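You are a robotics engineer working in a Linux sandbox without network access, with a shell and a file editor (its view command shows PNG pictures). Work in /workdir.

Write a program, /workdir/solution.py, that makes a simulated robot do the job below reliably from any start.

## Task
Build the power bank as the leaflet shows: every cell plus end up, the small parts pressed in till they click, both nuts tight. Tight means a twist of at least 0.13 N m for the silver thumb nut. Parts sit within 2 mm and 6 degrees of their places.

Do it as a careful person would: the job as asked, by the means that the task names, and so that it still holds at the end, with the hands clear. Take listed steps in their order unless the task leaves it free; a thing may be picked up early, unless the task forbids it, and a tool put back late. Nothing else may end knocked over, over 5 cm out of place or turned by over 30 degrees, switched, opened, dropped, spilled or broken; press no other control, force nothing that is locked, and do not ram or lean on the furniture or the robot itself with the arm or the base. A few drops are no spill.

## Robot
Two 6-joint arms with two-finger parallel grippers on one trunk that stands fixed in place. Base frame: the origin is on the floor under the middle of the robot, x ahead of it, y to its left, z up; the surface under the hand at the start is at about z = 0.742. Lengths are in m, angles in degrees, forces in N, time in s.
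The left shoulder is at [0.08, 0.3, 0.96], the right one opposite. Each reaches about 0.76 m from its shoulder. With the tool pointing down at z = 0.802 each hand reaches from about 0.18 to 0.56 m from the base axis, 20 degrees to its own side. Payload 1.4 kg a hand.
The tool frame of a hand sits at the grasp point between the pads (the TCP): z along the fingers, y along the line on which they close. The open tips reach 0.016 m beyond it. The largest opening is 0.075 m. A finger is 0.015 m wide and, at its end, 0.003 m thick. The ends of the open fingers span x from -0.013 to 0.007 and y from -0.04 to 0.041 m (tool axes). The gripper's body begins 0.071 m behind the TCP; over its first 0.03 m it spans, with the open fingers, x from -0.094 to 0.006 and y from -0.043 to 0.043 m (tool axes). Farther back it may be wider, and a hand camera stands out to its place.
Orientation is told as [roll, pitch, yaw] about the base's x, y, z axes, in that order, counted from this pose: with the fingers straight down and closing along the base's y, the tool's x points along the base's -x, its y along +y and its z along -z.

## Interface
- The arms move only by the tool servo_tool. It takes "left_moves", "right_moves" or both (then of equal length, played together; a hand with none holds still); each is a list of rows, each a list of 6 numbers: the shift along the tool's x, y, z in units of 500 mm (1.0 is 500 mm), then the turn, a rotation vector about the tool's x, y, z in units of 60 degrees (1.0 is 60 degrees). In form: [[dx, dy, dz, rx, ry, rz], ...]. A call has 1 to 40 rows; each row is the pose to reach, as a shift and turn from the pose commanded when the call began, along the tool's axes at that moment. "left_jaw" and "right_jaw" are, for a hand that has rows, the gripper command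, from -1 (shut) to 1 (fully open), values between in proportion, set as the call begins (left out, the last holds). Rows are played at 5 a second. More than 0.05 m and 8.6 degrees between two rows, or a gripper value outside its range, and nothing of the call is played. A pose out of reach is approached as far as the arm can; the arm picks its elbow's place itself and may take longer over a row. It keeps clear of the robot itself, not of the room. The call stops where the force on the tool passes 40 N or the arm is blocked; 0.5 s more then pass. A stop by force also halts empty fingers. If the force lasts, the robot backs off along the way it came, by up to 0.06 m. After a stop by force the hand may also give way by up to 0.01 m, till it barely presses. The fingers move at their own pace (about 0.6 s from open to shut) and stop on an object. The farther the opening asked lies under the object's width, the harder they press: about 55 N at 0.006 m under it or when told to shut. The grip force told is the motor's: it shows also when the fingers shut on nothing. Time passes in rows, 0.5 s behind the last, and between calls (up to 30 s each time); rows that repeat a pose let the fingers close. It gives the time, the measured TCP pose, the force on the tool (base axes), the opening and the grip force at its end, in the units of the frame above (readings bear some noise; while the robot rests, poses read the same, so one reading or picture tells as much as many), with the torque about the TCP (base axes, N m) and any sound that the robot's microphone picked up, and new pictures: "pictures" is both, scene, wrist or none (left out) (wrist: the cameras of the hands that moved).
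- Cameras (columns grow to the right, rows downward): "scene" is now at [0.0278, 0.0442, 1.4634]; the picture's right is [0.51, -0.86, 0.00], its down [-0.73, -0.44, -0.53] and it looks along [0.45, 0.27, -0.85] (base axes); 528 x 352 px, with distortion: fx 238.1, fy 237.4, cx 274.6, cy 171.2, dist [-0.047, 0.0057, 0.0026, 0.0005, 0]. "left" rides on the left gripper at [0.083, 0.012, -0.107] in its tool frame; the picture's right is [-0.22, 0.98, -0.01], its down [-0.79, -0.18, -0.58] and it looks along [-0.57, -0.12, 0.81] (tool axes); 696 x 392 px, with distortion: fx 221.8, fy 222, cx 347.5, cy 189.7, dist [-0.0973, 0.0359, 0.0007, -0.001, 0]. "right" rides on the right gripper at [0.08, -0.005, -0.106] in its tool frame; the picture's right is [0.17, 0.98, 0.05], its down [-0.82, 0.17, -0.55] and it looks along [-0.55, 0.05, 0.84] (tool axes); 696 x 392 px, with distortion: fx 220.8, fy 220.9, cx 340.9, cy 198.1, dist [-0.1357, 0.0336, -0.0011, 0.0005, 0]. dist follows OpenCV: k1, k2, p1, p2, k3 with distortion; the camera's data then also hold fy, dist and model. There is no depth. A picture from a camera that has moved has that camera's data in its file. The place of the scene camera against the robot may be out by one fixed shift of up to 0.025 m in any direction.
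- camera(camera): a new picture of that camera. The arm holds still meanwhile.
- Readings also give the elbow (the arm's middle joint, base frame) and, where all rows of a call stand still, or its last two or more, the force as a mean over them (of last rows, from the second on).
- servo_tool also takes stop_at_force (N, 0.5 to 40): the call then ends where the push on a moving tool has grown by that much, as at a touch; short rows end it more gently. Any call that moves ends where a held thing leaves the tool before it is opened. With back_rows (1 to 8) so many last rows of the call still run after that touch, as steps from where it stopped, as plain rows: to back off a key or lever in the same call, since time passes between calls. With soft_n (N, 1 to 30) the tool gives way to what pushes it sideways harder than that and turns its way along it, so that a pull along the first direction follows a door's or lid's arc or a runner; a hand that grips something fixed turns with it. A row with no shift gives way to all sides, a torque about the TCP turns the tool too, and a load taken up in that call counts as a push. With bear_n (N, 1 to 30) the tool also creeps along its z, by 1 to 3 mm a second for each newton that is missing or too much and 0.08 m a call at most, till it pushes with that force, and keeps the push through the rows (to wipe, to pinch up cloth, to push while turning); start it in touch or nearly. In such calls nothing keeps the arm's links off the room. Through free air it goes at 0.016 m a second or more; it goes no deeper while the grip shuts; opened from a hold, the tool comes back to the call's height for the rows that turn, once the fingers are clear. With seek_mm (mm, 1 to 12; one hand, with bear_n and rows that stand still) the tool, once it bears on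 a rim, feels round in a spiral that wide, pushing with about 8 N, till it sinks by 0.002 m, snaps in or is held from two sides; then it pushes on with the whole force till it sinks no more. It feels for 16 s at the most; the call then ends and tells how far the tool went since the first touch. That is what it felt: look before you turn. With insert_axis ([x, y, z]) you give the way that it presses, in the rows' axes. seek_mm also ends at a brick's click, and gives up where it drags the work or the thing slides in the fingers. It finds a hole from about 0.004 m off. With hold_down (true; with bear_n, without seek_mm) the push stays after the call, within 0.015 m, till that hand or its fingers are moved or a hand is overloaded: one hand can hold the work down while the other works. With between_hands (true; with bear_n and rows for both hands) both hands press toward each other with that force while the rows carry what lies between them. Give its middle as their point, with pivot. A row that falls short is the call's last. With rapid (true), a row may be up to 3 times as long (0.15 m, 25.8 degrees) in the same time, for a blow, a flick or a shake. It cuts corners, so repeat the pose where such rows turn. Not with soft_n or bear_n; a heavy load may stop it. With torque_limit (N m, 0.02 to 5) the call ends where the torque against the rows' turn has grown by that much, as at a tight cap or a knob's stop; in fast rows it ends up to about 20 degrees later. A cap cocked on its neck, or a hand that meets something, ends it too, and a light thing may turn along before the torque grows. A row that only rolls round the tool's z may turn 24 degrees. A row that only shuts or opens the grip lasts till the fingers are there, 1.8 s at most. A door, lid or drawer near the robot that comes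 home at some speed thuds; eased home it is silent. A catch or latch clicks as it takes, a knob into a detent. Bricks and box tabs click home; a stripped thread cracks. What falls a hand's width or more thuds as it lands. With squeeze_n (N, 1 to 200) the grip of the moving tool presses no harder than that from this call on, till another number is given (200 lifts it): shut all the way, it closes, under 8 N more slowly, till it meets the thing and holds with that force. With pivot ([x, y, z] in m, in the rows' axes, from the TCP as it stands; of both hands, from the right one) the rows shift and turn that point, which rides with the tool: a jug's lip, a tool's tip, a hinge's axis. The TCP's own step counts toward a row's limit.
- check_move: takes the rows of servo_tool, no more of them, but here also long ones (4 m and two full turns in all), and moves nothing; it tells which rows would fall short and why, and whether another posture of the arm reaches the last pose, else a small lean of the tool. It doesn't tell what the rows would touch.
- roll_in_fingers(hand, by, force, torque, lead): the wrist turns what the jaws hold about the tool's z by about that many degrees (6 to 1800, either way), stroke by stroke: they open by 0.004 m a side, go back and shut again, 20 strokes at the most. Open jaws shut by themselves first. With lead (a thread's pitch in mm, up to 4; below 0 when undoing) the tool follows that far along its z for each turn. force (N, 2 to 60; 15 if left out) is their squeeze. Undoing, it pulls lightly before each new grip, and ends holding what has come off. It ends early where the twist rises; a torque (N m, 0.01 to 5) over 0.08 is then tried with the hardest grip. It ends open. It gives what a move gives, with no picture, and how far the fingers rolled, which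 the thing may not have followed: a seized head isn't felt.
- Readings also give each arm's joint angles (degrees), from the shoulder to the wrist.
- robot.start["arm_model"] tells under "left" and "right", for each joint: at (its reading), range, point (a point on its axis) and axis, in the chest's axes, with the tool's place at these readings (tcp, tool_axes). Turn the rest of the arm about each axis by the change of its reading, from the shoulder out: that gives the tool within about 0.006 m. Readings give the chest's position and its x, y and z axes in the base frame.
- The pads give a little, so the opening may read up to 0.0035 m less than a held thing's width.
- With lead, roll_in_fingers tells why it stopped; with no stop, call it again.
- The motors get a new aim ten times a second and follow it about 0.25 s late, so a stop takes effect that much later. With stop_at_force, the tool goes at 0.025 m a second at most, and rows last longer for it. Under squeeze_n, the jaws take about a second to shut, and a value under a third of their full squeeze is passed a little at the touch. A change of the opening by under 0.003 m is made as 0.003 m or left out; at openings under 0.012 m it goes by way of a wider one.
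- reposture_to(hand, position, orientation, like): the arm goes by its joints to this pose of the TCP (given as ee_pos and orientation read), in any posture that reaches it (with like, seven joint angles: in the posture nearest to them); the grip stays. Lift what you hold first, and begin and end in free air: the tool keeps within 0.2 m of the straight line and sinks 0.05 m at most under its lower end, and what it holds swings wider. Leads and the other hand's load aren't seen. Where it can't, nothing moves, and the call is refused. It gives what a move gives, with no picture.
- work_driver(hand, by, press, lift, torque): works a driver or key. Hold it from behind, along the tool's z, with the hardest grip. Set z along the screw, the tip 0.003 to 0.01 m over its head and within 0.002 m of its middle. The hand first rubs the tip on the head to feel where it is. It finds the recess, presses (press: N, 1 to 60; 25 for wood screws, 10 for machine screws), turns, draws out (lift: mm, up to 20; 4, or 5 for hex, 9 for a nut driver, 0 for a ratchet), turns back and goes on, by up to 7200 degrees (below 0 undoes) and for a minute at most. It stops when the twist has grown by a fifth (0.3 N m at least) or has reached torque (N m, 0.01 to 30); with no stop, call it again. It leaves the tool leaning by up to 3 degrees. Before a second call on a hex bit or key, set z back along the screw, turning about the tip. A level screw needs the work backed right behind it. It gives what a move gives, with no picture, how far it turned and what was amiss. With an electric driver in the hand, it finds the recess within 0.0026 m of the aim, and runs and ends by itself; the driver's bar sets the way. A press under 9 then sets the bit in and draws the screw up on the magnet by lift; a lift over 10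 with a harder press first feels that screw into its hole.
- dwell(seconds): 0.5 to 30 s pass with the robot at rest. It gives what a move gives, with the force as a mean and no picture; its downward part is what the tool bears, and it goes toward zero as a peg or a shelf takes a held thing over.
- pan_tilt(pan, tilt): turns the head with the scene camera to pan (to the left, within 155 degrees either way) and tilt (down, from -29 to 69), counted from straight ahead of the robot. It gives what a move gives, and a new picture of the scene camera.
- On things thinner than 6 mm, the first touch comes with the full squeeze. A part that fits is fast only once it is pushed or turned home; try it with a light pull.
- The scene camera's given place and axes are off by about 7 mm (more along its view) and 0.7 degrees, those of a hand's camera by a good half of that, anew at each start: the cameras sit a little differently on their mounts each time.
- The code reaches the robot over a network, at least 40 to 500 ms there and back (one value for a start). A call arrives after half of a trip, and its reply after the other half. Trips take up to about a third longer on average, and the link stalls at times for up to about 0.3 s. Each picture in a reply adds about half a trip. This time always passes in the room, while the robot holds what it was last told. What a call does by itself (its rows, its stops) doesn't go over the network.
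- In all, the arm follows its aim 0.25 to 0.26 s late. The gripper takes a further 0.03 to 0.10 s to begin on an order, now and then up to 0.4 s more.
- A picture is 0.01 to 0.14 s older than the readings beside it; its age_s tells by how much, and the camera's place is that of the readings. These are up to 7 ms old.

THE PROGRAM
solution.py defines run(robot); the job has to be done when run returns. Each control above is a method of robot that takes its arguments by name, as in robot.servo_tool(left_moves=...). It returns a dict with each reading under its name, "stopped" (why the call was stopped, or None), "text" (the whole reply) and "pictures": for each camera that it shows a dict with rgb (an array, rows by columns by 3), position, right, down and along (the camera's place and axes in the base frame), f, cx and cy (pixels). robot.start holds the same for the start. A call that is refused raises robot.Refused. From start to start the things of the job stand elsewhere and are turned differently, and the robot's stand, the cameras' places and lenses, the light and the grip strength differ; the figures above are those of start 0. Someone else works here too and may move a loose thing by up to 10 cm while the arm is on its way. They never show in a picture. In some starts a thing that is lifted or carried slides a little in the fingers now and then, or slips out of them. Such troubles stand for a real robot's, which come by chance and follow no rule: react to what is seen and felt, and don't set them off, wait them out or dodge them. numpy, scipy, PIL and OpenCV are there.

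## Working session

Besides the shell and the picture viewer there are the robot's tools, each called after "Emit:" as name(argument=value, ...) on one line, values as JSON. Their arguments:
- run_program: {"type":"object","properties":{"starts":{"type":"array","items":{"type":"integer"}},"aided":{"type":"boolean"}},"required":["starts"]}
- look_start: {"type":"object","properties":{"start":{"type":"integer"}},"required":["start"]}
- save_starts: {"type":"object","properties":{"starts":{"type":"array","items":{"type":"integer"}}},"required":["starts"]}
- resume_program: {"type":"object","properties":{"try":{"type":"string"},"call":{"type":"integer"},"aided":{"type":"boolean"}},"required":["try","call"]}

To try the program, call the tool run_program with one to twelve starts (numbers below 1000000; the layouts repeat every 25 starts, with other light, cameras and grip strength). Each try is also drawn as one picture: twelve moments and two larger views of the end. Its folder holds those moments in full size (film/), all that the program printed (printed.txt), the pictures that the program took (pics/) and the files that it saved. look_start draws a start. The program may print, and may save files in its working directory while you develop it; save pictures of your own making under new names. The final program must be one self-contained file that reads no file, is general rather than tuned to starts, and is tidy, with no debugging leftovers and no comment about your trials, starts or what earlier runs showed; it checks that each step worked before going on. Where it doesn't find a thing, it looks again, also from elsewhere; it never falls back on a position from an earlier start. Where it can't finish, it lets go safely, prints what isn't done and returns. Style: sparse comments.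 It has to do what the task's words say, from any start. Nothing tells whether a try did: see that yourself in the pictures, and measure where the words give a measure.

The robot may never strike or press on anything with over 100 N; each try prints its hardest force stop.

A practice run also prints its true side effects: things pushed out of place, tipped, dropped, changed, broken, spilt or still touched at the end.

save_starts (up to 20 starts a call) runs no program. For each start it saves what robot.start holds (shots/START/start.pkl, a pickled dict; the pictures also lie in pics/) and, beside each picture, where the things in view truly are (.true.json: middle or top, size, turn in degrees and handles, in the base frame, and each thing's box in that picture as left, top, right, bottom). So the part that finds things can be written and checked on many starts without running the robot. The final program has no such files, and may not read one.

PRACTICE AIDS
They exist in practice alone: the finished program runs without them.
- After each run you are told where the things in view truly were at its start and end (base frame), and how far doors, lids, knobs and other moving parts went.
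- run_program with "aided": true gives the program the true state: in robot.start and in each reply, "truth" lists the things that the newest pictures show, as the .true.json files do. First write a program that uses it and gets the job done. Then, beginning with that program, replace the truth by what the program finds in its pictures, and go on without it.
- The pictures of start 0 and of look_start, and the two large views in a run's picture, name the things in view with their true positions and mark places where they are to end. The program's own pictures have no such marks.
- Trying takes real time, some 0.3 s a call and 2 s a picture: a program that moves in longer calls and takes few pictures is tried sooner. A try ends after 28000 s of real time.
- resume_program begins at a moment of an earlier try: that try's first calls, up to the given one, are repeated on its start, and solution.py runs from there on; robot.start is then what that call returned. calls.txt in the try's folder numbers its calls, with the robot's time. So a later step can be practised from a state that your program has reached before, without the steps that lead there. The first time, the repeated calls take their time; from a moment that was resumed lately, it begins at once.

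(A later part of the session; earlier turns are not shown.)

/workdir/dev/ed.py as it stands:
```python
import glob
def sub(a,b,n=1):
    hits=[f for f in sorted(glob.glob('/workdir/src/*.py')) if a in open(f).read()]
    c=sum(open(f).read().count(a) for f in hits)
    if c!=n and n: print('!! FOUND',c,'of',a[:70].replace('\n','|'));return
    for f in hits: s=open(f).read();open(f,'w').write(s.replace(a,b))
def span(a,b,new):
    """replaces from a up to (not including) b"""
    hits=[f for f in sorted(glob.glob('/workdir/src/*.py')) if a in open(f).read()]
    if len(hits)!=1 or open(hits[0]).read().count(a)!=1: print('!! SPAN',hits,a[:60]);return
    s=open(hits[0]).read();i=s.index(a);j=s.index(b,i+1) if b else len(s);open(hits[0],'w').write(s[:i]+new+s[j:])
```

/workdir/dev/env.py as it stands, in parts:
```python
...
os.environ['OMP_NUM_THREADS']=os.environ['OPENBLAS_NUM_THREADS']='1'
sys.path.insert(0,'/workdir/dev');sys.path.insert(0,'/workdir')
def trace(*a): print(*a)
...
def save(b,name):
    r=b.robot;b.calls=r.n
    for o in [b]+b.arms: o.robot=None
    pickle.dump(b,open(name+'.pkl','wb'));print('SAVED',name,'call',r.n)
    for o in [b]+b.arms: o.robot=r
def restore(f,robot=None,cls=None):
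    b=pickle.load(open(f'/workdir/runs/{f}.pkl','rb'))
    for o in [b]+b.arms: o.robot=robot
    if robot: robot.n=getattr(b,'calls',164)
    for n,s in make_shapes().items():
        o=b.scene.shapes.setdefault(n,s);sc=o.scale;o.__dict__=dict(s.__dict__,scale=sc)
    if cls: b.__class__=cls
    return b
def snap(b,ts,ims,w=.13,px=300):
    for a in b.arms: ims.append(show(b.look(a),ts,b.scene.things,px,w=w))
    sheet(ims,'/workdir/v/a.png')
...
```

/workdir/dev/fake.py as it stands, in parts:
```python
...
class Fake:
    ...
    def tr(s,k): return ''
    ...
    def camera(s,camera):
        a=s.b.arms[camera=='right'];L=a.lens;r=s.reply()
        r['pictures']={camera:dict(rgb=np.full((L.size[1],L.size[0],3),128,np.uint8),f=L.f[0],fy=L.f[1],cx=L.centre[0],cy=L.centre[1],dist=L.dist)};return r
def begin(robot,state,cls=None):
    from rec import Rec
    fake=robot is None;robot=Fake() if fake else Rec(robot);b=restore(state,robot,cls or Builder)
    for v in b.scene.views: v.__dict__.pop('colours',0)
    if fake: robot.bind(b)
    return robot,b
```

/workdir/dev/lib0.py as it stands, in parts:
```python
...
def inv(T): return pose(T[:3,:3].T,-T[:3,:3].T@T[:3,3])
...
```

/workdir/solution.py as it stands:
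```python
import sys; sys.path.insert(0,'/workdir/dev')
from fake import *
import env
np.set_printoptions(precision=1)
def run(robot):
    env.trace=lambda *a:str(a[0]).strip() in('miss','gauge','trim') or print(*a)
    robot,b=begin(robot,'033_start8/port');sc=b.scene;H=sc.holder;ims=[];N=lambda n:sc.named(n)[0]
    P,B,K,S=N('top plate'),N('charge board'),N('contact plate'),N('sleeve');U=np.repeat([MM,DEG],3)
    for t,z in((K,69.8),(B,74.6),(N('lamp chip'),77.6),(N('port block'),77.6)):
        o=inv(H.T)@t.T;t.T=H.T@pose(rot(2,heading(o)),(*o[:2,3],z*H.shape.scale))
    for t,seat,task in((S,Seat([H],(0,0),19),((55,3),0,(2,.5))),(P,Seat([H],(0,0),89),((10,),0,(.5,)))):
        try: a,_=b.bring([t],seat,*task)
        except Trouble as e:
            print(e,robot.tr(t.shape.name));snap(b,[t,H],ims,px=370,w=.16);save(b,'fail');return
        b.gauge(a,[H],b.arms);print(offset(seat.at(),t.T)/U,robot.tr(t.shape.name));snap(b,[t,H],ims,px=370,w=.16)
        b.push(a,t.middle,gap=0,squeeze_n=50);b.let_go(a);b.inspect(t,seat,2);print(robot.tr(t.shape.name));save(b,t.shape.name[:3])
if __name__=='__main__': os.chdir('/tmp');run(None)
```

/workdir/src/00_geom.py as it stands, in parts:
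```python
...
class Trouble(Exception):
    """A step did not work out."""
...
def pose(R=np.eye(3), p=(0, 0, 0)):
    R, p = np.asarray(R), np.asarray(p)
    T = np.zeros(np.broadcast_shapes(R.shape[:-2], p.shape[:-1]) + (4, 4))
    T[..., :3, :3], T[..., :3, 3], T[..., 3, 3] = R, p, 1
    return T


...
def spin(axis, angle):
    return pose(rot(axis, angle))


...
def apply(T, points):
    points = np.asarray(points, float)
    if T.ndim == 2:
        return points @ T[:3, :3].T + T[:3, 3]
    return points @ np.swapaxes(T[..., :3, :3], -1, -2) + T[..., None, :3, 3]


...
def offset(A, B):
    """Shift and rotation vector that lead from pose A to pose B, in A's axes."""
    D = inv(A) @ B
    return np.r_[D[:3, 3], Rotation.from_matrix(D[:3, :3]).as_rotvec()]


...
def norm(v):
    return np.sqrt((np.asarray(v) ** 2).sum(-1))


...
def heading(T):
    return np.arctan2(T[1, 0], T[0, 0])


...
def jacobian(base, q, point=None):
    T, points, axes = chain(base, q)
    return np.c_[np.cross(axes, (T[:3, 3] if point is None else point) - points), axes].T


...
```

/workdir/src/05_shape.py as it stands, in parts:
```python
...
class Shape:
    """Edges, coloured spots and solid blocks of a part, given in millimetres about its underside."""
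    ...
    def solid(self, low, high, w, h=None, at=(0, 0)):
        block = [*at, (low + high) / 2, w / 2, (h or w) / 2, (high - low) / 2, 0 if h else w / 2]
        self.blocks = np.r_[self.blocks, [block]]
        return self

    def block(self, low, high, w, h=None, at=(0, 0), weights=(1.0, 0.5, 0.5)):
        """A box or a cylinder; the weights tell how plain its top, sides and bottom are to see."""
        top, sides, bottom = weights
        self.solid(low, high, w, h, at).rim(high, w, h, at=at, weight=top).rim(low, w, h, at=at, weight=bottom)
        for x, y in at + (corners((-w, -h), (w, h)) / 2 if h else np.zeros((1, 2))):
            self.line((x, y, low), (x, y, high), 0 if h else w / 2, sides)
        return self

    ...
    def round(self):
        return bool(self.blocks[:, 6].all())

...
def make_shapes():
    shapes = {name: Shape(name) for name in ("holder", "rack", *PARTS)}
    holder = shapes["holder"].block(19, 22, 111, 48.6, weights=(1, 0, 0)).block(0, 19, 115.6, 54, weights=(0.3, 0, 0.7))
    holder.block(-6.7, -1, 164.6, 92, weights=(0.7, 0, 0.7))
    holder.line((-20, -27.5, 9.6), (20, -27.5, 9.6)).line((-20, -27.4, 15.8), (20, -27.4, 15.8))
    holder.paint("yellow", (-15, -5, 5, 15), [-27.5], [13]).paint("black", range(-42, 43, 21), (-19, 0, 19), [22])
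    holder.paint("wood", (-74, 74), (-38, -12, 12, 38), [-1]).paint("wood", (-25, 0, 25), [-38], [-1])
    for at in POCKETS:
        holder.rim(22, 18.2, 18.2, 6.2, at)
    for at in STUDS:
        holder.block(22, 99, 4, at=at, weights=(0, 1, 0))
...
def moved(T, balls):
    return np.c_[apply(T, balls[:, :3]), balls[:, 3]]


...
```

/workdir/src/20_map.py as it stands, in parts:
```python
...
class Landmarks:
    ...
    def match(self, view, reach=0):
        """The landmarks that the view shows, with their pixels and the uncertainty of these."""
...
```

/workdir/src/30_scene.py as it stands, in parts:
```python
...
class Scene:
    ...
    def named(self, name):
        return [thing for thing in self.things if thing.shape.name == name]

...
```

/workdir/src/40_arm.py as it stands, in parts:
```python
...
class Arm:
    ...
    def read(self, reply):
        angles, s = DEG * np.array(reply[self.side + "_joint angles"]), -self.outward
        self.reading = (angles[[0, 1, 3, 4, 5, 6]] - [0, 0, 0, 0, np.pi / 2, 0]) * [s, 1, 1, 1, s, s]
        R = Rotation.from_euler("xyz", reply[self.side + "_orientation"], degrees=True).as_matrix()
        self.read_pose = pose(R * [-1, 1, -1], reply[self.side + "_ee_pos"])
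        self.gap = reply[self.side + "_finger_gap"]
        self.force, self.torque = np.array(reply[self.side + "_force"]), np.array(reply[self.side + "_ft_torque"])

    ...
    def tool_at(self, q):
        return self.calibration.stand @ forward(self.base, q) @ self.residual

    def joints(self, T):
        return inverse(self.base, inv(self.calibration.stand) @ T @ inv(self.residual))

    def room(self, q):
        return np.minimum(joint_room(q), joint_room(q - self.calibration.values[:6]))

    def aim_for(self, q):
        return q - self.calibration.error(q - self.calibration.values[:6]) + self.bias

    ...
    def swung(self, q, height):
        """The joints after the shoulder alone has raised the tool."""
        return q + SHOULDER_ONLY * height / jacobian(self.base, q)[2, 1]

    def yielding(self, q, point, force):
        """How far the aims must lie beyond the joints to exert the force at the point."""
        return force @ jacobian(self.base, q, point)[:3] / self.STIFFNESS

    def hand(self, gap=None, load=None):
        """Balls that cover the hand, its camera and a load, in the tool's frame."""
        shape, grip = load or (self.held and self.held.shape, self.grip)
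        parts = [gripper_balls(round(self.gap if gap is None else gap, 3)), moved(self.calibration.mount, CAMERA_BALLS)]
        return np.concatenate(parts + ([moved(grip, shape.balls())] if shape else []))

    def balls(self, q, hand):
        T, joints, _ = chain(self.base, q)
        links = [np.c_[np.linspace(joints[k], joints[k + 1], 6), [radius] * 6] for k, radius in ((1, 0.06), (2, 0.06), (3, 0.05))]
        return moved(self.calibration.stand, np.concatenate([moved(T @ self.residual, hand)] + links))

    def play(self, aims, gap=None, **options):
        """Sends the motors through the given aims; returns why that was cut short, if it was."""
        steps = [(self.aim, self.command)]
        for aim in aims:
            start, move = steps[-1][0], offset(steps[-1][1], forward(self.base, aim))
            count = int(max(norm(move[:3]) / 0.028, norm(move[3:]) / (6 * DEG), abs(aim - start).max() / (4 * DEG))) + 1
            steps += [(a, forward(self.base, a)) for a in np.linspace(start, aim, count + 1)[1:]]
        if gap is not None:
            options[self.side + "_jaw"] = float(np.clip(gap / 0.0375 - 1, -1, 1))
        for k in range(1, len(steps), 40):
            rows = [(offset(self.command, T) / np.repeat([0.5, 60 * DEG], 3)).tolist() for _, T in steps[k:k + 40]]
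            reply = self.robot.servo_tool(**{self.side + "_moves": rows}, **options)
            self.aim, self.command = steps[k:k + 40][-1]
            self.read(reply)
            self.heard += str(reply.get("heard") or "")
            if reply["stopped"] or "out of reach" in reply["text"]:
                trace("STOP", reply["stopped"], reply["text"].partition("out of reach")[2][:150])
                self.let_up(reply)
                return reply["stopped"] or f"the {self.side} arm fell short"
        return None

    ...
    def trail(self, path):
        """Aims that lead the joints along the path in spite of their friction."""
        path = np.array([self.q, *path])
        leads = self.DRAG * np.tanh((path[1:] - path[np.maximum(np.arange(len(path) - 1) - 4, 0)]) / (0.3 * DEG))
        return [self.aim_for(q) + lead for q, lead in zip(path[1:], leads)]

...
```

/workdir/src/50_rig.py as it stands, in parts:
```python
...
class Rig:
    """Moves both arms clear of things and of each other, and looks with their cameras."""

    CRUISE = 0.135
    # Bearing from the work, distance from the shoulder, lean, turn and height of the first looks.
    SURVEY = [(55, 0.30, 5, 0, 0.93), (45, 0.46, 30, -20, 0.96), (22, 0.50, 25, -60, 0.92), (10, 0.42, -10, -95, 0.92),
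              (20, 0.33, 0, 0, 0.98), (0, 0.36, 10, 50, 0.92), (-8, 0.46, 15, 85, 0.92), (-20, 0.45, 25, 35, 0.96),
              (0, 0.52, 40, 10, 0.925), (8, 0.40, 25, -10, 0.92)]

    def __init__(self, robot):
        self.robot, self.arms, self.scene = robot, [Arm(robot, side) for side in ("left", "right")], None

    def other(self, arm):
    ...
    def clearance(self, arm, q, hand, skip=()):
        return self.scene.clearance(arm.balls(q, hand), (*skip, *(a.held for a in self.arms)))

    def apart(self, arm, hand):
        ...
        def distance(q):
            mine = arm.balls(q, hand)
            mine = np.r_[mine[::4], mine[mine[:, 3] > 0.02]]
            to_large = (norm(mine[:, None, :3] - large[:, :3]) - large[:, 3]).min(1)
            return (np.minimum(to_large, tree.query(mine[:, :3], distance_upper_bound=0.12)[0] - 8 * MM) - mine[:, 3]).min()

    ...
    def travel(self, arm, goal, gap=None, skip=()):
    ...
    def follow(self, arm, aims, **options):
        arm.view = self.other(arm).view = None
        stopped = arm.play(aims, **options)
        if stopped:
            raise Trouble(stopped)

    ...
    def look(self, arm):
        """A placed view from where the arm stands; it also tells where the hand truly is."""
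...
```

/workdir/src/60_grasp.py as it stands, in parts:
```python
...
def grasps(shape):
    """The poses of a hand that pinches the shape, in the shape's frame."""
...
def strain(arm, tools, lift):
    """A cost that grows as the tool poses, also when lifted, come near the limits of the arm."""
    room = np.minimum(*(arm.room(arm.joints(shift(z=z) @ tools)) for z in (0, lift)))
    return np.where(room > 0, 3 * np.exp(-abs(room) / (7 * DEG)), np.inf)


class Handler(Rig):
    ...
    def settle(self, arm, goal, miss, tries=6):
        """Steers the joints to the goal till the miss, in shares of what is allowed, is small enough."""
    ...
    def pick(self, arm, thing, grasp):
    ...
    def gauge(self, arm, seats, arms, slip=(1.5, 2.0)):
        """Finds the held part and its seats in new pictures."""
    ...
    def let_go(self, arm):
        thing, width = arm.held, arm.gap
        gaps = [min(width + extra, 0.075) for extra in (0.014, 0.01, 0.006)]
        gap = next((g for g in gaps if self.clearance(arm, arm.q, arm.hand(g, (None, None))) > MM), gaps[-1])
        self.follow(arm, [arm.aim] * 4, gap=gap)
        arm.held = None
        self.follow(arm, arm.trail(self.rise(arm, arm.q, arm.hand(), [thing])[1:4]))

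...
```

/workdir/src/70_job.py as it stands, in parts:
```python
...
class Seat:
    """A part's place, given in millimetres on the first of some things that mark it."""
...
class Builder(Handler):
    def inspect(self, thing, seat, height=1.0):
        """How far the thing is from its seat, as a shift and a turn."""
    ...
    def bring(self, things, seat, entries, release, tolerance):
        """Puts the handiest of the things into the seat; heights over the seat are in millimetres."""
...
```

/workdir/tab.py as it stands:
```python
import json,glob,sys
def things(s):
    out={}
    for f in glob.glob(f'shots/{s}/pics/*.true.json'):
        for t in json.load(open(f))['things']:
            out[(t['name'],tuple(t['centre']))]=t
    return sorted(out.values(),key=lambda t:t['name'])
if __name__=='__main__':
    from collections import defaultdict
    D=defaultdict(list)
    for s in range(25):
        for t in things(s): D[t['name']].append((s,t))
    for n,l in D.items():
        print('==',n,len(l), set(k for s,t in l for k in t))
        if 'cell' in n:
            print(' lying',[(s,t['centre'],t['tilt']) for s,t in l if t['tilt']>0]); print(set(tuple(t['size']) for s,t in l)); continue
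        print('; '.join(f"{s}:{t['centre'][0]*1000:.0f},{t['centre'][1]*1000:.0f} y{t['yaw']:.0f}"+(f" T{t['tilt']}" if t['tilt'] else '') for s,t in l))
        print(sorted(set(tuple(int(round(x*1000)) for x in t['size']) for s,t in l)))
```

View /workdir/runs/035_start8/film.png

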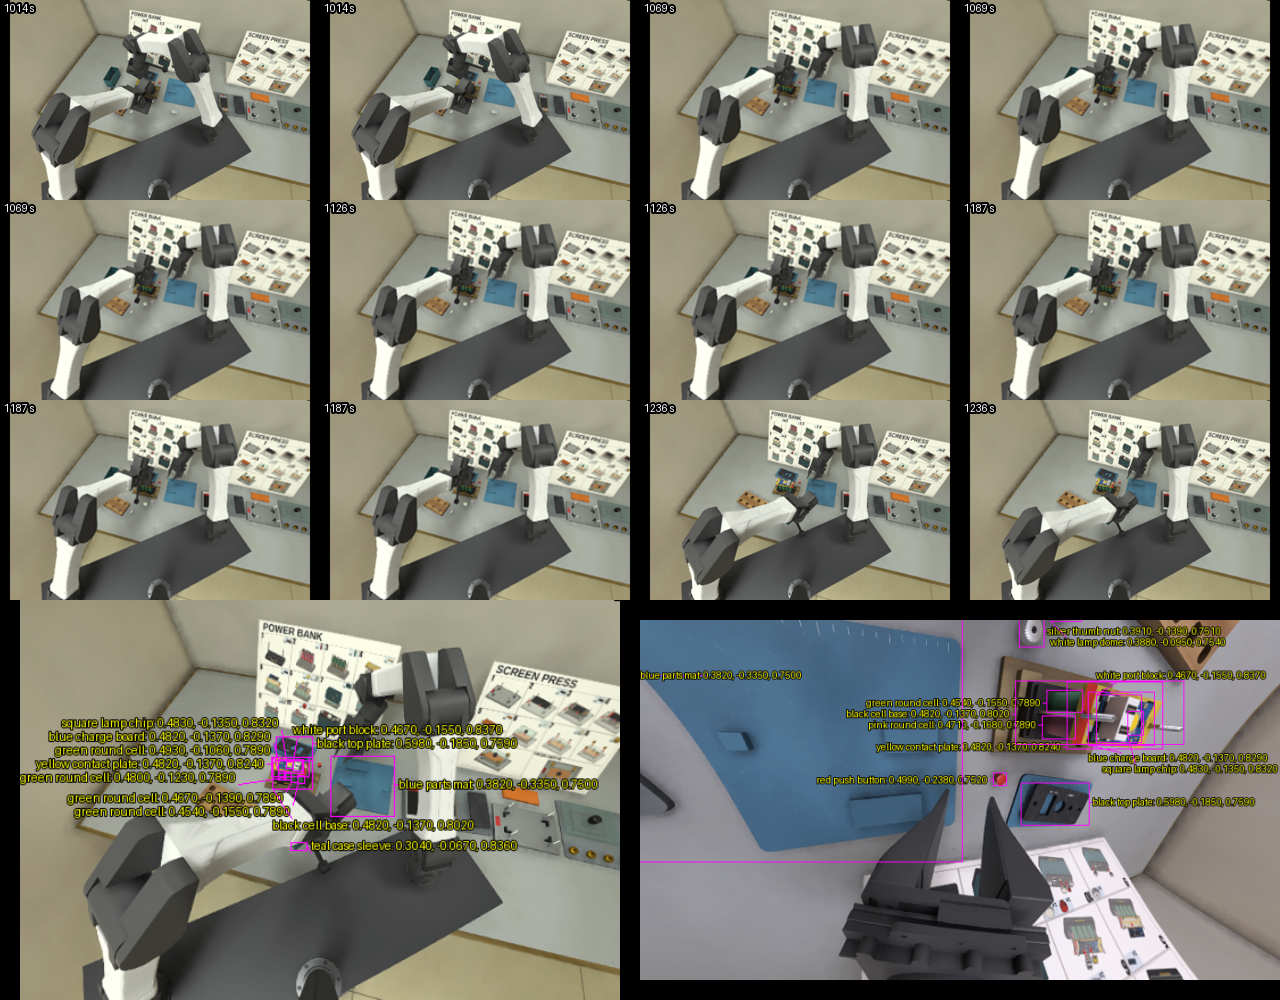

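```bash
cd /workdir && python - <<'E'
import sys;sys.path.insert(0,'dev')
from env import *
import json,re
b=restore('032_start8/lamp',None,Builder)
for r,n in(('027',685),('027',687),('035',685)):
  for l in open(f'runs/{r}_start8/log.jsonl'):
    d=json.loads(l)
    if d['n']==n:
        a=b.arms['right_moves' in d['kw']];a.read(d);a.residual=np.eye(4);a.calibration.stand=np.eye(4);B=a.balls(a.reading,a.hand());B=B[norm(B[:,:3]-a.base)>.15]
        for X in(100,120,140,160):
          print(r,n,X,[round(((Shape('c').solid(lo,960,2*X,840).distance(np.eye(4),B[:,:3])-B[:,3]).min())/MM) for lo in(940,900,700)],end=' | ')
        print()
print([a.calibration.values[:6]/DEG for a in b.arms])
E
```

```text
027 685 100 [31, 31, 31] | 027 685 120 [11, 11, 11] | 027 685 140 [-9, -9, -9] | 027 685 160 [-29, -29, -29] | 
027 687 100 [18, 18, 18] | 027 687 120 [8, 8, 8] | 027 687 140 [-1, -1, -1] | 027 687 160 [-11, -18, -19] | 
035 685 100 [43, 35, 32] | 035 685 120 [26, 15, 12] | 035 685 140 [11, -5, -8] | 035 685 160 [0, -25, -28] | 
[array([-0.86,  0.18, -0.38, -0.66, -0.02,  0.1 ]), array([-0.86,  0.42,  0.32,  0.66, -0.26, -1.81])]
```

```bash
cd /workdir && python - <<'E'
import sys;sys.path.insert(0,'dev')
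from ed import *
sub('np.concatenate([moved(T @ self.residual, hand)] + links))','np.concatenate(links + [moved(T @ self.residual, hand)]))')
sub('''        return self.scene.clearance(arm.balls(q, hand), (*skip, *(a.held for a in self.arms)))
''','''        balls = arm.balls(q, hand)
        from_chest = (norm(np.maximum(balls[6:, [0, 2]] - self.CHEST_EDGE, 0)) - balls[6:, 3]).min()
        return min(from_chest, self.scene.clearance(balls, (*skip, *(a.held for a in self.arms))))
''')
sub('    CRUISE = 0.135\n','    CRUISE, CHEST_EDGE = 0.135, (0.145, 0.965)\n')
from env import *
b=restore('033_start8/port',None,Builder)
for a in b.arms: print(b.clearance(a,a.rest,a.hand()))
E
python solution.py | tail -1;rm v/a.png
```

```text
0.03
0.03
SAVED top call 749
```

Emit:
resume_program(try="033_start8", call=671, aided=true)

```text
start 8: the program ran to its end; ended at 1444 s after 121 calls; force stops 0; side effects: none; picture: runs/036_start8/film.png
truly, at the start (base frame, m): pink round cell middle [0.51, 0.075, 0.782], turned -61.0 degrees; pink round cell middle [0.47, 0.046, 0.782], turned 116.0 degrees; pink round cell middle [0.481, 0.116, 0.782], turned -127.0 degrees; pink round cell middle [0.43, 0.017, 0.782], turned 120.0 degrees; green round cell middle [0.551, 0.105, 0.782], turned 103.0 degrees; green round cell middle [0.4, 0.057, 0.782], turned 96.0 degrees; green round cell middle [0.661, 0.178, 0.777], turned -135.0 degrees; green round cell middle [0.441, 0.086, 0.782], turned -55.0 degrees; teal case sleeve middle [0.647, 0.036, 0.78], turned -39.0 degrees; yellow contact plate middle [0.448, -0.35, 0.758], turned 30.0 degrees; black top plate middle [0.598, -0.185, 0.759], turned -141.0 degrees; blue charge board middle [0.4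, -0.287, 0.758], turned -132.0 degrees; white port block middle [0.27, -0.231, 0.752], turned 150.0 degrees; square lamp chip middle [0.331, -0.384, 0.758], turned 53.0 degrees; silver thumb nut middle [0.374, 0.0, 0.751], turned 23.0 degrees; silver thumb nut middle [0.391, -0.139, 0.751], turned 63.0 degrees
truly, at the end (base frame, m): teal case sleeve middle [0.481, -0.137, 0.803], turned -128.0 degrees; black top plate middle [0.481, -0.137, 0.841], turned -129.0 degrees; blue charge board middle [0.481, -0.136, 0.829], turned -128.0 degrees; white port block middle [0.467, -0.155, 0.837], turned -130.0 degrees; square lamp chip middle [0.482, -0.135, 0.832], turned 53.0 degrees; silver thumb nut middle [0.374, 0.0, 0.751], turned 23.0 degrees; silver thumb nut middle [0.391, -0.139, 0.751], turned 63.0 degrees; white lamp dome middle [0.388, -0.095, 0.754], turned -4.0 degrees; red push button middle [0.499, -0.238, 0.752], turned -12.0 degrees; black cell base middle [0.481, -0.137, 0.802], turned -128.0 degrees; wooden cell block middle [0.473, 0.081, 0.753], turned -143.0 degrees; small blue mat middle [0.601, -0.184, 0.75], turned -136.0 degrees; blue parts mat middle [0.382, -0.335, 0.75], turned -127.0 degrees; leaflet middle [0.715, -0.338, 0.886], turned -132.0 degrees
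stopover sleeve left 2.1 9.0 [300.  -70.  739.8]
  seen [ 0.6 -0.9  0.9] 0.81 44
  gap 53.4 53.4
sleeve right 0.7 lean 10
  seen [-0.1  0.1 -0.4] 0.76 43
  gap 53.4 53.4
   depth [-0.9  0.1 -3.8  0.1  0.4  0. ] [-1.7 -0.3 -0.5]
   depth [-0.9  0.8 -1.6  0.1  0.1 -0.2] [-0.8 -0.4  0.6]
   depth [-1.   1.4 -1.2  0.1  0.2 -0. ] [-0.5 -0.1 -1.1]
   depth [ 0.7  0.1  0.4  0.  -0.2 -0.1] [-0.9  0.3  1.3]
   depth [ 0.1  0.5  0.6  0.  -0.1 -0.2] [-5.4 -2.  -1.3]
   depth [-0.1  0.2 -3.   0.1 -0.1  0. ] [2.8 1.1 0.1]
[-0.4  0.7 -0.3  0.5  0.1  0.1] [481 -137 806 z770-841 T1 y-128]
   press 8 [-3.4 -1.4  8.2] 
   press 15 [ 1.3 -0.2 15.2] 
   press 21 [ 0.3 -0.2 21.1] 
   press 27 [-0.9 -0.8 26.1] 
   press 33 [ 1.   1.3 32.3] 
  inspect sleeve [-0.5  1.2 -2.7  1.1 -0.1  0.2] 0.36 0.75 [ 0.5 -1.2 16.3]
[481 -137 803 z769-838 T0 y-128]
SAVED sle call 760
top plate right 1.3 lean 25
  seen [-0.4 -0.4  0.1] 0.91 34
  gap 52.8 53.4
   depth [ 0.6 -0.2 -3.2  0.3 -0.5  0.1] [-1.  -0.6  0.1]
[ 1.  -0.1 -1.5  0.8 -0.2 -0.4] [481 -137 842 z838-846 T1 y-129]
   press 8 [2.1 0.1 7.2] 
   press 15 [-1.1  0.  14.4] 
   press 21 [ 0.8 -0.8 22.2] 
   press 27 [ 0.5 -1.1 26.6] 
   press 33 [-2.6 -0.6 33.9] 
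  inspect top plate [ 1.2 -0.1 -2.6 -0.9  0.5 -0.3] 0.59 0.83 [ 1.2 -0.1 86.4]
[481 -137 841 z838-844 T0 y-129]
SAVED top call 792
```

View /workdir/v/a.png

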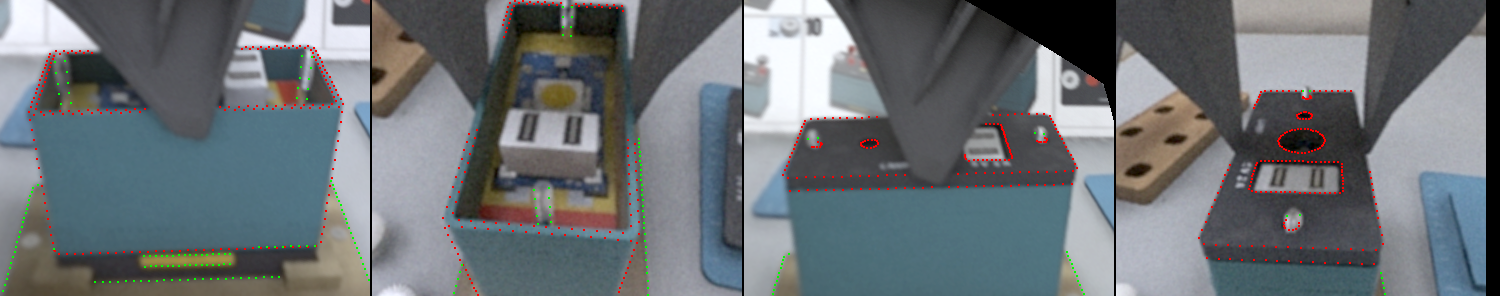

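```bash
cd /workdir && python - <<'E'
import sys;sys.path.insert(0,'dev')
from ed import *
sub('.block(19, 22, 111, 48.6, weights=(1, 0, 0)).block(0, 19, 115.6, 54,','.block(16.2, 22, 111, 48.6, weights=(1, 0, 0)).block(0, 16.2, 115.6, 54,')
import tab,numpy as np
for s in range(25):
    T=tab.things(s);h=[t for t in (T.values() if isinstance(T,dict) else T) if 'cell base' in t['name']]
    if h:
        c=np.array(h[0]['centre'][:2]);y=np.radians(h[0]['yaw']);print(s,[round(1000*min(np.linalg.norm(c+k*.049*np.array([np.cos(y),np.sin(y)])-[.06,b]) for b in(.3,-.3))) for k in(-1,1)],end='; ')
E
cat > solution.py <<'E'
import sys; sys.path.insert(0,'/workdir/dev')
from fake import *
import env
np.set_printoptions(precision=1)
def run(robot):
    env.trace=lambda *a:str(a[0]).strip() in('miss','gauge','trim') or print(*a)
    robot,b=begin(robot,'036_start8/top');sc=b.scene;H=sc.holder;ims=[];N=lambda n:sc.named(n)[0]
    P,B,K,S=N('top plate'),N('charge board'),N('contact plate'),N('sleeve');U=np.repeat([MM,DEG],3)
    for t,z in((S,16.2),(P,86.2)):
        o=inv(H.T)@t.T;t.T=H.T@pose(rot(2,heading(o)),(*o[:2,3],z*H.shape.scale))
    seat=Seat([P,H],STUDS[1],6)
    try: a,t=b.bring(sc.named('nut'),seat,(7,),6,(.4,))
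    except Trouble as e:
        print(e);a=next(a for a in b.arms if a.held);t=a.held
    b.gauge(a,[P,H],b.arms);print(offset(seat.at(),t.T)/U,robot.tr('nut'));snap(b,[t,P,H],ims,px=370,w=.06);save(b,'nut')
    b.follow(a,np.linspace(a.aim,a.aim_for(a.q)+a.yielding(a.q,t.middle,-5*UP),8))
    b.gauge(a,[P,H],b.arms);print(offset(seat.at(),t.T)/U,robot.tr('nut'),a.heard)
    b.follow(a,np.linspace(a.aim,a.aim_for(a.q),8))
    b.let_go(a);b.inspect(t,seat,6);print(robot.tr('nut'));snap(b,[t,P,H],ims,px=370,w=.06);save(b,'free')
if __name__=='__main__': os.chdir('/tmp');run(None)
E
python solution.py | tail -1;rm v/a.png
```

```text
SAVED free call 821
```

Emit:
resume_program(try="036_start8", call=792, aided=true)

```text
start 8: the program ran to its end; ended at 1509 s after 30 calls; force stops 0; side effects: the hand isn't clear of pb nut; picture: runs/037_start8/film.png
truly, at the start (base frame, m): pink round cell middle [0.51, 0.075, 0.782], turned -61.0 degrees; pink round cell middle [0.47, 0.046, 0.782], turned 116.0 degrees; pink round cell middle [0.481, 0.116, 0.782], turned -127.0 degrees; pink round cell middle [0.43, 0.017, 0.782], turned 120.0 degrees; green round cell middle [0.551, 0.105, 0.782], turned 103.0 degrees; green round cell middle [0.4, 0.057, 0.782], turned 96.0 degrees; green round cell middle [0.661, 0.178, 0.777], turned -135.0 degrees; green round cell middle [0.441, 0.086, 0.782], turned -55.0 degrees; teal case sleeve middle [0.647, 0.036, 0.78], turned -39.0 degrees; yellow contact plate middle [0.448, -0.35, 0.758], turned 30.0 degrees; black top plate middle [0.598, -0.185, 0.759], turned -141.0 degrees; blue charge board middle [0.4, -0.287, 0.758], turned -132.0 degrees; white port block middle [0.27, -0.231, 0.752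], turned 150.0 degrees; square lamp chip middle [0.331, -0.384, 0.758], turned 53.0 degrees; silver thumb nut middle [0.374, 0.0, 0.751], turned 23.0 degrees; silver thumb nut middle [0.391, -0.139, 0.751], turned 63.0 degrees
truly, at the end (base frame, m): teal case sleeve middle [0.482, -0.137, 0.803], turned -129.0 degrees; black top plate middle [0.482, -0.136, 0.841], turned -128.0 degrees; white port block middle [0.467, -0.156, 0.837], turned -131.0 degrees; square lamp chip middle [0.483, -0.135, 0.832], turned 52.0 degrees; silver thumb nut middle [0.451, -0.175, 0.855], turned -58.0 degrees; silver thumb nut middle [0.391, -0.139, 0.751], turned 63.0 degrees; white lamp dome middle [0.388, -0.095, 0.754], turned -4.0 degrees; red push button middle [0.499, -0.238, 0.752], turned -12.0 degrees; wooden cell block middle [0.473, 0.081, 0.753], turned -143.0 degrees; black cell base middle [0.482, -0.137, 0.802], turned -128.0 degrees; small blue mat middle [0.601, -0.184, 0.75], turned -136.0 degrees; blue parts mat middle [0.382, -0.335, 0.75], turned -127.0 degrees; leaflet middle [0.715, -0.338, 0.886], turned -132.0 degrees; new phone screen middle [0.255, -0.453, 0.758], turned 147.0 degrees
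nut right 0.9 lean 5
  seen [-0.   0.7 -0.5] 0.89 6
  gap 18.9 19.8
   depth [-0.3  1.  -2.2  0.   0.1 -0.1] [-2.7 -0.9  2.1]
[ 0.4 -0.8  5.1  0.9 -0.1 -0.4] [451 -175 855 z849-862 T0 y-58] [391 -139 751 z745-758 T0 y63]
SAVED nut call 814
[ 0.7 -0.8  5.1  0.8 -0.9 -0.6] [451 -175 855 z849-862 T0 y-58] [391 -139 751 z745-758 T0 y63] 
  inspect nut [ 1.5  0.1  4.2  0.8 -1.2  0.3] 0.49 0.77 [50.1  1.2 96.3]
[451 -175 855 z849-862 T0 y-58] [391 -139 751 z745-758 T0 y63]
SAVED free call 822
```

View /workdir/v/a.png

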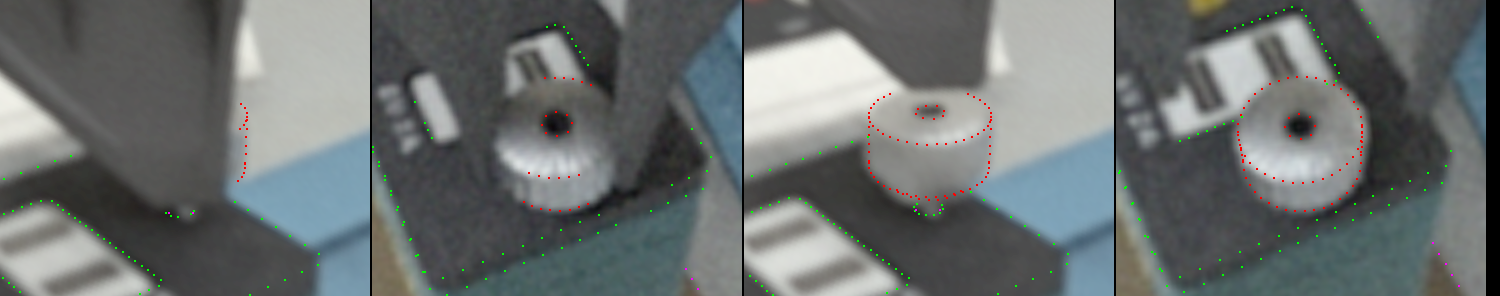

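```bash
cd /workdir && sed -n 1,14p tab.py; cat > solution.py <<'E'
import sys; sys.path.insert(0,'/workdir/dev')
from fake import *
import env,re
np.set_printoptions(precision=1)
def run(robot):
    env.trace=lambda *a:str(a[0]).strip() in('miss','gauge','trim') or print(*a)
    robot,b=begin(robot,'037_start8/free');sc=b.scene;H=sc.holder;ims=[];N=lambda n:sc.named(n)[0]
    P=N('top plate');U=np.repeat([MM,DEG],3);seat=Seat([P,H],STUDS[1],6);t=max(sc.named('nut'),key=lambda t:t.T[2,3]);a=b.arms[1]
    g=min((g for g in grasps(t.shape) if g.T[2,2]<-.9999),key=lambda g:strain(a,t.T@g.T,0))
    t.T=pose(rot(2,heading(t.T)),t.T[:3,3]);b.pick(a,t,g);save(b,'held')
    if isinstance(robot,Fake): return
    for i in range(6):
        r=robot.roll_in_fingers(hand='right',by=720,lead=.7,force=15,torque=.2);a.read(r)
        print(r['time'],robot.tr('nut'),a.force,a.torque,a.gap,a.reading/DEG,'|'.join(x for x in r['text'].split('\n') if not re.match(r'(time|left_\w[\w ]*|right_\w[\w ]*|chest \w+|head pan, tilt): [\[\d]',x)))
        robot.camera(camera='right');print(robot.tr('nut'),robot.tr('base'))
if __name__=='__main__': os.chdir('/tmp');run(None)
E
python solution.py | tail -1
```

```text
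import json,glob,sys
def things(s):
    out={}
    for f in glob.glob(f'shots/{s}/pics/*.true.json'):
        for t in json.load(open(f))['things']:
            out[(t['name'],tuple(t['centre']))]=t
    return sorted(out.values(),key=lambda t:t['name'])
if __name__=='__main__':
    from collections import defaultdict
    D=defaultdict(list)
    for s in range(25):
        for t in things(s): D[t['name']].append((s,t))
    for n,l in D.items():
        print('==',n,len(l), set(k for s,t in l for k in t))
SAVED held call 830
```

Emit:
resume_program(try="037_start8", call=822, aided=true)

```text
start 8: the program ran to its end; ended at 1620 s after 22 calls; force stops 0; side effects: pb sleeve is still touched; picture: runs/038_start8/film.png
truly, at the start (base frame, m): pink round cell middle [0.51, 0.075, 0.782], turned -61.0 degrees; pink round cell middle [0.47, 0.046, 0.782], turned 116.0 degrees; pink round cell middle [0.481, 0.116, 0.782], turned -127.0 degrees; pink round cell middle [0.43, 0.017, 0.782], turned 120.0 degrees; green round cell middle [0.551, 0.105, 0.782], turned 103.0 degrees; green round cell middle [0.4, 0.057, 0.782], turned 96.0 degrees; green round cell middle [0.661, 0.178, 0.777], turned -135.0 degrees; green round cell middle [0.441, 0.086, 0.782], turned -55.0 degrees; teal case sleeve middle [0.647, 0.036, 0.78], turned -39.0 degrees; yellow contact plate middle [0.448, -0.35, 0.758], turned 30.0 degrees; black top plate middle [0.598, -0.185, 0.759], turned -141.0 degrees; blue charge board middle [0.4, -0.287, 0.758], turned -132.0 degrees; white port block middle [0.27, -0.231, 0.752], turned 150.0 degrees; square lamp chip middle [0.331, -0.384, 0.758], turned 53.0 degrees; silver thumb nut middle [0.374, 0.0, 0.751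], turned 23.0 degrees; silver thumb nut middle [0.391, -0.139, 0.751], turned 63.0 degrees
truly, at the end (base frame, m): teal case sleeve middle [0.481, -0.136, 0.804], turned -128.0 degrees; black top plate middle [0.482, -0.136, 0.841], turned -129.0 degrees; blue charge board middle [0.481, -0.137, 0.829], turned -128.0 degrees; white port block middle [0.467, -0.155, 0.836], turned -131.0 degrees; square lamp chip middle [0.483, -0.135, 0.832], turned 52.0 degrees; silver thumb nut middle [0.451, -0.175, 0.855], turned 154.0 degrees; silver thumb nut middle [0.391, -0.139, 0.751], turned 63.0 degrees; white lamp dome middle [0.388, -0.095, 0.754], turned -4.0 degrees; red push button middle [0.499, -0.238, 0.752], turned -12.0 degrees; black cell base middle [0.481, -0.137, 0.802], turned -128.0 degrees; wooden cell block middle [0.473, 0.081, 0.753], turned -143.0 degrees; small blue mat middle [0.601, -0.184, 0.75], turned -136.0 degrees; blue parts mat middle [0.382, -0.335, 0.75], turned -127.0 degrees; leaflet middle [0.715, -0.338, 0.886], turned -132.0 degrees; new phone screen middle [0.255, -0.453, 0.758], turned 147.0 degrees; gold phone body middle [0.202, -0.535, 0.76], turned 147.0 degrees
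  seen [-0.5  1.  -0.2] 0.94 12
  gap 18.599999999999998 19.8
SAVED held call 832
1591.0 [451 -175 855 z848-861 T0 y122] [391 -139 751 z745-758 T0 y63] [-0.6  0.3  0.5] [-0.1 -0.  -0. ] 0.0747 [11.  32.6 90.5 53.6  0.3 94.7] fingers rolled: 192.0|strokes: 4
[451 -175 855 z848-861 T0 y122] [391 -139 751 z745-758 T0 y63] [482 -137 802 z753-851 T0 y-129]
1610.7 [451 -175 855 z848-861 T0 y154] [391 -139 751 z745-758 T0 y63] [-1.8 -1.  -0.6] [ 0. -0.  0.] 0.0003 [  9.1  31.4  94.   53.8   2.3 117.6] fingers rolled: 0.0|strokes: 0|stopped: the grip shut on nothing
[451 -175 855 z848-861 T0 y154] [391 -139 751 z745-758 T0 y63] [481 -137 802 z753-851 T0 y-128]
1612.9 [451 -175 855 z848-861 T0 y154] [391 -139 751 z745-758 T0 y63] [-0.8  0.   0. ] [ 0. -0. -0.] 0.0003 [  9.1  31.4  94.   53.8   2.3 117.6] fingers rolled: 0.0|strokes: 0|stopped: the jaws are shut, and hold nothing
[451 -175 855 z848-861 T0 y154] [391 -139 751 z745-758 T0 y63] [481 -137 802 z753-851 T0 y-128]
1615.0 [451 -175 855 z848-861 T0 y154] [391 -139 751 z745-758 T0 y63] [-1.1 -1.   0.4] [ 0. -0.  0.] 0.0003 [  9.1  31.4  94.   53.8   2.3 117.6] fingers rolled: 0.0|strokes: 0|stopped: the jaws are shut, and hold nothing
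[451 -175 855 z848-861 T0 y154] [391 -139 751 z745-758 T0 y63] [481 -137 802 z753-851 T0 y-128]
1617.2 [451 -175 855 z848-861 T0 y154] [391 -139 751 z745-758 T0 y63] [-2.1 -0.6  0.9] [ 0. -0.  0.] 0.0003 [  9.1  31.4  94.   53.8   2.3 117.6] fingers rolled: 0.0|strokes: 0|stopped: the jaws are shut, and hold nothing
[451 -175 855 z848-861 T0 y154] [391 -139 751 z745-758 T0 y63] [481 -137 802 z753-851 T0 y-128]
1619.4 [451 -175 855 z848-861 T0 y154] [391 -139 751 z745-758 T0 y63] [-1.3 -0.9  0.6] [ 0. -0.  0.] 0.0003 [  9.1  31.4  94.   53.8   2.3 117.6] fingers rolled: 0.0|strokes: 0|stopped: the jaws are shut, and hold nothing
[451 -175 855 z848-861 T0 y154] [391 -139 751 z745-758 T0 y63] [481 -137 802 z753-851 T0 y-128]
```

```bash
cd /workdir && python - <<'E'
import sys;sys.path.insert(0,'dev')
from ed import *
sub('norm(move[3:]) / (6 * DEG), abs(aim - start).max() / (4 * DEG))) + 1','norm(move[3:]) / (8 * DEG), abs(aim - start)[:5].max() / (4 * DEG))) + 1')
import tab,numpy as np
for s in range(25):
    h=[t for t in tab.things(s) if 'base' in t['name'] or 'holder' in t['name'] or 'jig' in t['name']]
    if h:
        c=np.array(h[0]['centre'][:2]);y=np.radians(h[0]['yaw']);print(s,[round(1000*min(np.linalg.norm(c+k*.049*np.array([np.cos(y),np.sin(y)])-[.06,b]) for b in(.3,-.3))) for k in(-1,1)],end='; ')
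print({t['name'] for s in range(25) for t in tab.things(s)})
E
cat >> src/60_grasp.py <<'E'

    def choose_stroke(self, nut):
        """The arm, and its grasps on the nut one after another, for the longest clockwise stroke."""
        options = []
        for arm, grasp in itertools.product(self.arms, grasps(nut.shape)[::24]):
            if grasp.T[0, 2] > np.sin(12 * DEG):
                outward = np.arctan2(*apply(inv(nut.T), arm.base)[1::-1]) + np.pi
                poses = spin(2, outward - np.arange(-112, 113, 7) * DEG) @ grasp.T
                good = [arm.room(q) > 3 * DEG and self.clearance(arm, q, arm.hand(0.036), [nut]) > 3 * MM
                        for q in arm.joints(nut.T @ poses)]
                runs = [list(run) for fine, run in itertools.groupby(range(len(poses)), good.__getitem__) if fine]
                options += [(len(run) - 3 * grasp.T[0, 2], arm, poses[run]) for run in runs if len(run) > 3]
        if not options:
            raise Trouble("no hand can turn the nut")
        return max(options, key=lambda option: option[0])[1:]

    def stroke(self, arm, way, squeeze):
        """Grips, turns along the way, and swings back open; returns the twist that the wrist bore at the end."""
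        aims = arm.trail(way)
        self.follow(arm, [arm.aim] * 7 + aims + aims[-1:], gap=0, squeeze_n=squeeze)
        width, twist = arm.gap, np.r_[arm.force, arm.torque] @ jacobian(arm.base, arm.reading)
        trace("  stroke", squeeze, round(width / MM, 1), np.round(twist * 100), (arm.aim - arm.reading)[3:] / DEG, (arm.tool - arm.tool_at(way[-1]))[:3, 3] / MM, arm.heard)
        aims = arm.trail(way[::-1])
        self.follow(arm, [arm.aim] * 4 + aims + aims[-1:], gap=0.036)
        trace("     back", (arm.tool - arm.tool_at(way[0]))[:3, 3] / MM)
        return -twist[5]
E
cat > solution.py <<'E'
import sys; sys.path.insert(0,'/workdir/dev')
from fake import *
import env,re
np.set_printoptions(precision=1)
def run(robot):
    env.trace=lambda *a:str(a[0]).strip() in('miss','gauge','trim') or print(*a,end=' ')
    robot,b=begin(robot,'037_start8/free');sc=b.scene;H=sc.holder;ims=[];N=lambda n:sc.named(n)[0]
    P=N('top plate');U=np.repeat([MM,DEG],3);seat=Seat([P,H],STUDS[1],6);t=max(sc.named('nut'),key=lambda t:t.T[2,3])
    t.T=seat.at(.003);a,G=b.choose_stroke(t);print(a.side,len(G),G[0,2,2]);way=a.joints(t.T@G)
    b.travel(a,a.swung(way[0],.015),.036);T=a.tool_at(way[0]);b.settle(a,way[0],lambda:norm((a.tool-T)[:3,3])/(1.5*MM))
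    for i,f in enumerate([8]*14+[12,12,16,16,22,30,45,60]):
        b.stroke(a,a.joints(t.T@G),f);b.look(a);print(robot.tr('nut').split(']')[0][10:],robot.tr('base')[1:10],robot.tr('base')[-6:])
        if i==11: save(b,'down')
if __name__=='__main__': os.chdir('/tmp');run(None)
E
python solution.py | tail -1
```

```text
{'pink round cell', 'yellow contact plate', 'white port block', 'blue charge board', 'green round cell', 'black top plate', 'silver thumb nut', 'white lamp dome', 'red push button', 'teal case sleeve', 'square lamp chip'}
  stroke 60 21.5 [0. 0. 0. 0. 0. 0.] [-0. -0.  0.] [-0.9  0.8 -4. ] clickclickclickclickclickclickclickclickclickclickclickclickclickclickclickclickclickclickclickclickclickclickclickclickclickclickclickclickclickclickclickclickclickclickclickclickclickclickclickclickclickclickclickclickclickclickclickclickclickclickclickclickclickclickclickclickclickclickclickclickclickclickclickclickclickclickclickclickclick      back [-0.3 -1.2 -4. ]   
```

Emit:
resume_program(try="037_start8", call=822, aided=true)

```text
start 8: the program crashed; ended at 1803 s after 63 calls; force stops 0; side effects: the hand isn't clear of pb nut; picture: runs/039_start8/film.png
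truly, at the start (base frame, m): pink round cell middle [0.51, 0.075, 0.782], turned -61.0 degrees; pink round cell middle [0.47, 0.046, 0.782], turned 116.0 degrees; pink round cell middle [0.481, 0.116, 0.782], turned -127.0 degrees; pink round cell middle [0.43, 0.017, 0.782], turned 120.0 degrees; green round cell middle [0.551, 0.105, 0.782], turned 103.0 degrees; green round cell middle [0.4, 0.057, 0.782], turned 96.0 degrees; green round cell middle [0.661, 0.178, 0.777], turned -135.0 degrees; green round cell middle [0.441, 0.086, 0.782], turned -55.0 degrees; teal case sleeve middle [0.647, 0.036, 0.78], turned -39.0 degrees; yellow contact plate middle [0.448, -0.35, 0.758], turned 30.0 degrees; black top plate middle [0.598, -0.185, 0.759], turned -141.0 degrees; blue charge board middle [0.4, -0.287, 0.758], turned -132.0 degrees; white port block middle [0.27, -0.231, 0.752], turned 150.0 degrees; square lamp chip middle [0.331, -0.384, 0.758], turned 53.0 degrees; silver thumb nut middle [0.374, 0.0, 0.751], turned 23.0 degrees; silver thumb nut middle [0.391, -0.139, 0.751], turned 63.0 degrees
truly, at the end (base frame, m): teal case sleeve middle [0.481, -0.137, 0.803], turned -129.0 degrees; black top plate middle [0.481, -0.137, 0.841], turned -129.0 degrees; blue charge board middle [0.481, -0.137, 0.829], turned -129.0 degrees; white port block middle [0.466, -0.156, 0.837], turned -131.0 degrees; square lamp chip middle [0.482, -0.136, 0.832], turned 52.0 degrees; silver thumb nut middle [0.451, -0.175, 0.851], turned 134.0 degrees; silver thumb nut middle [0.391, -0.139, 0.751], turned 63.0 degrees; white lamp dome middle [0.388, -0.095, 0.754], turned -4.0 degrees; red push button middle [0.499, -0.238, 0.752], turned -12.0 degrees; black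 cell base middle [0.481, -0.137, 0.802], turned -129.0 degrees; wooden cell block middle [0.473, 0.081, 0.753], turned -143.0 degrees; small blue mat middle [0.601, -0.184, 0.75], turned -136.0 degrees; blue parts mat middle [0.382, -0.335, 0.75], turned -127.0 degrees; leaflet middle [0.715, -0.338, 0.886], turned -132.0 degrees; new phone screen middle [0.255, -0.453, 0.758], turned 147.0 degrees
4 482 -137  y-129]
  stroke 8 19.2 [-27.  42. 102.  76.  18. -17.] [ 0.2 -0.7  0.6] [-1.7 -1.7 -0.4]       back [ 0.4 -0.1  0.1] 853 z846-859 T0 y-101 482 -137  y-129]
  stroke 8 19.2 [-21.  19.  85.  72.  12. -14.] [ 0.2 -0.7  0.6] [-1.6 -1.7 -1.1]       back [-0.9  0.1 -0.6] 852 z846-859 T0 y34 482 -137  y-129]
  stroke 8 19.2 [-45.  49. 141. 111.  18. -17.] [ 0.3 -0.7  0.5] [-2.  -1.7 -1.5]       back [-0.9 -0.1 -0.9] 852 z845-858 T0 y168 482 -137  y-129]
  stroke 8 19.2 [  4.  26. 144. 127.   5. -25.] [ 0.1 -0.8  0.6] [-1.5 -2.2 -0.8]       back [-0.8  0.  -0.8] 851 z845-858 T0 y-57 482 -137  y-129]
  stroke 8 18.3 [-31.  17.  93.  80.  16. -13.] [ 0.1 -0.5  0.8] [-0.9 -0.5 -0.8]       back [-0.9  0.  -0.1] 851 z844-857 T0 y152 482 -137  y-129]
  stroke 8 19.2 [-31.  34. 136. 115.  16. -22.] [ 0.  -0.5  0.8] [-1.6 -1.4 -0.3]       back [-0.9 -0.2 -1.3] 851 z844-857 T0 y139 482 -137  y-129]
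  stroke 8 19.2 [  9.  74. 148. 101.   0. -26.] [ 0.5 -0.5  0.9] [-1.9 -0.7 -0.9]       back [-0.7 -0.4 -1. ] 851 z844-857 T0 y139 481 -137  y-129]
  stroke 8 19.2 [ 20.  22.  93.  78.  -4. -17.] [ 0.5 -0.4  0.8] [-1.7 -1.  -1. ]       back [-0.3  0.2  0.2] 851 z844-857 T0 y139 481 -137  y-129]
SAVED down call 875
  stroke 8 19.2 [-10.  54. 116.  81.  12. -22.] [ 0.  -0.6  0.7] [-1.8 -0.8 -0.5]       back [ 0.1  0.4 -0.2] 851 z844-857 T0 y139 481 -137  y-129]
  stroke 8 19.2 [-16.  58. 148. 107.  13. -25.] [ 0.4 -0.6  0.8] [-1.5 -1.2 -0.6]       back [-0.7  0.2 -0.5] 851 z844-857 T0 y134 482 -137  y-129]
STOP stopped in row 26 (right hand): the held thing left the tool; the commanded pose is now the measured one  Traceback (most recent call last):
  File "<frozen runpy>", line 203, in _run_module_as_main
  File "<frozen runpy>", line 88, in _run_code
  File "solution.py", line 12, in run
    b.stroke(a,a.joints(t.T@G),f);b.look(a);print(robot.tr('nut').split(']')[0][10:],robot.tr('base')[1:10],robot.tr('base')[-6:])
    ~~~~~~~~^^^^^^^^^^^^^^^^^^^^^
  File "/workdir/src/60_grasp.py", line 281, in stroke
    self.follow(arm, [arm.aim] * 7 + aims + aims[-1:], gap=0, squeeze_n=squeeze)
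    ~~~~~~~~~~~^^^^^^^^^^^^^^^^^^^^^^^^^^^^^^^^^^^^^^^^^^^^^^^^^^^^^^^^^^^^^^^^^
  File "/workdir/src/50_rig.py", line 150, in follow
    raise Trouble(stopped)
env.Trouble: stopped in row 26 (right hand): the held thing left the tool; the commanded pose is now the measured one
```

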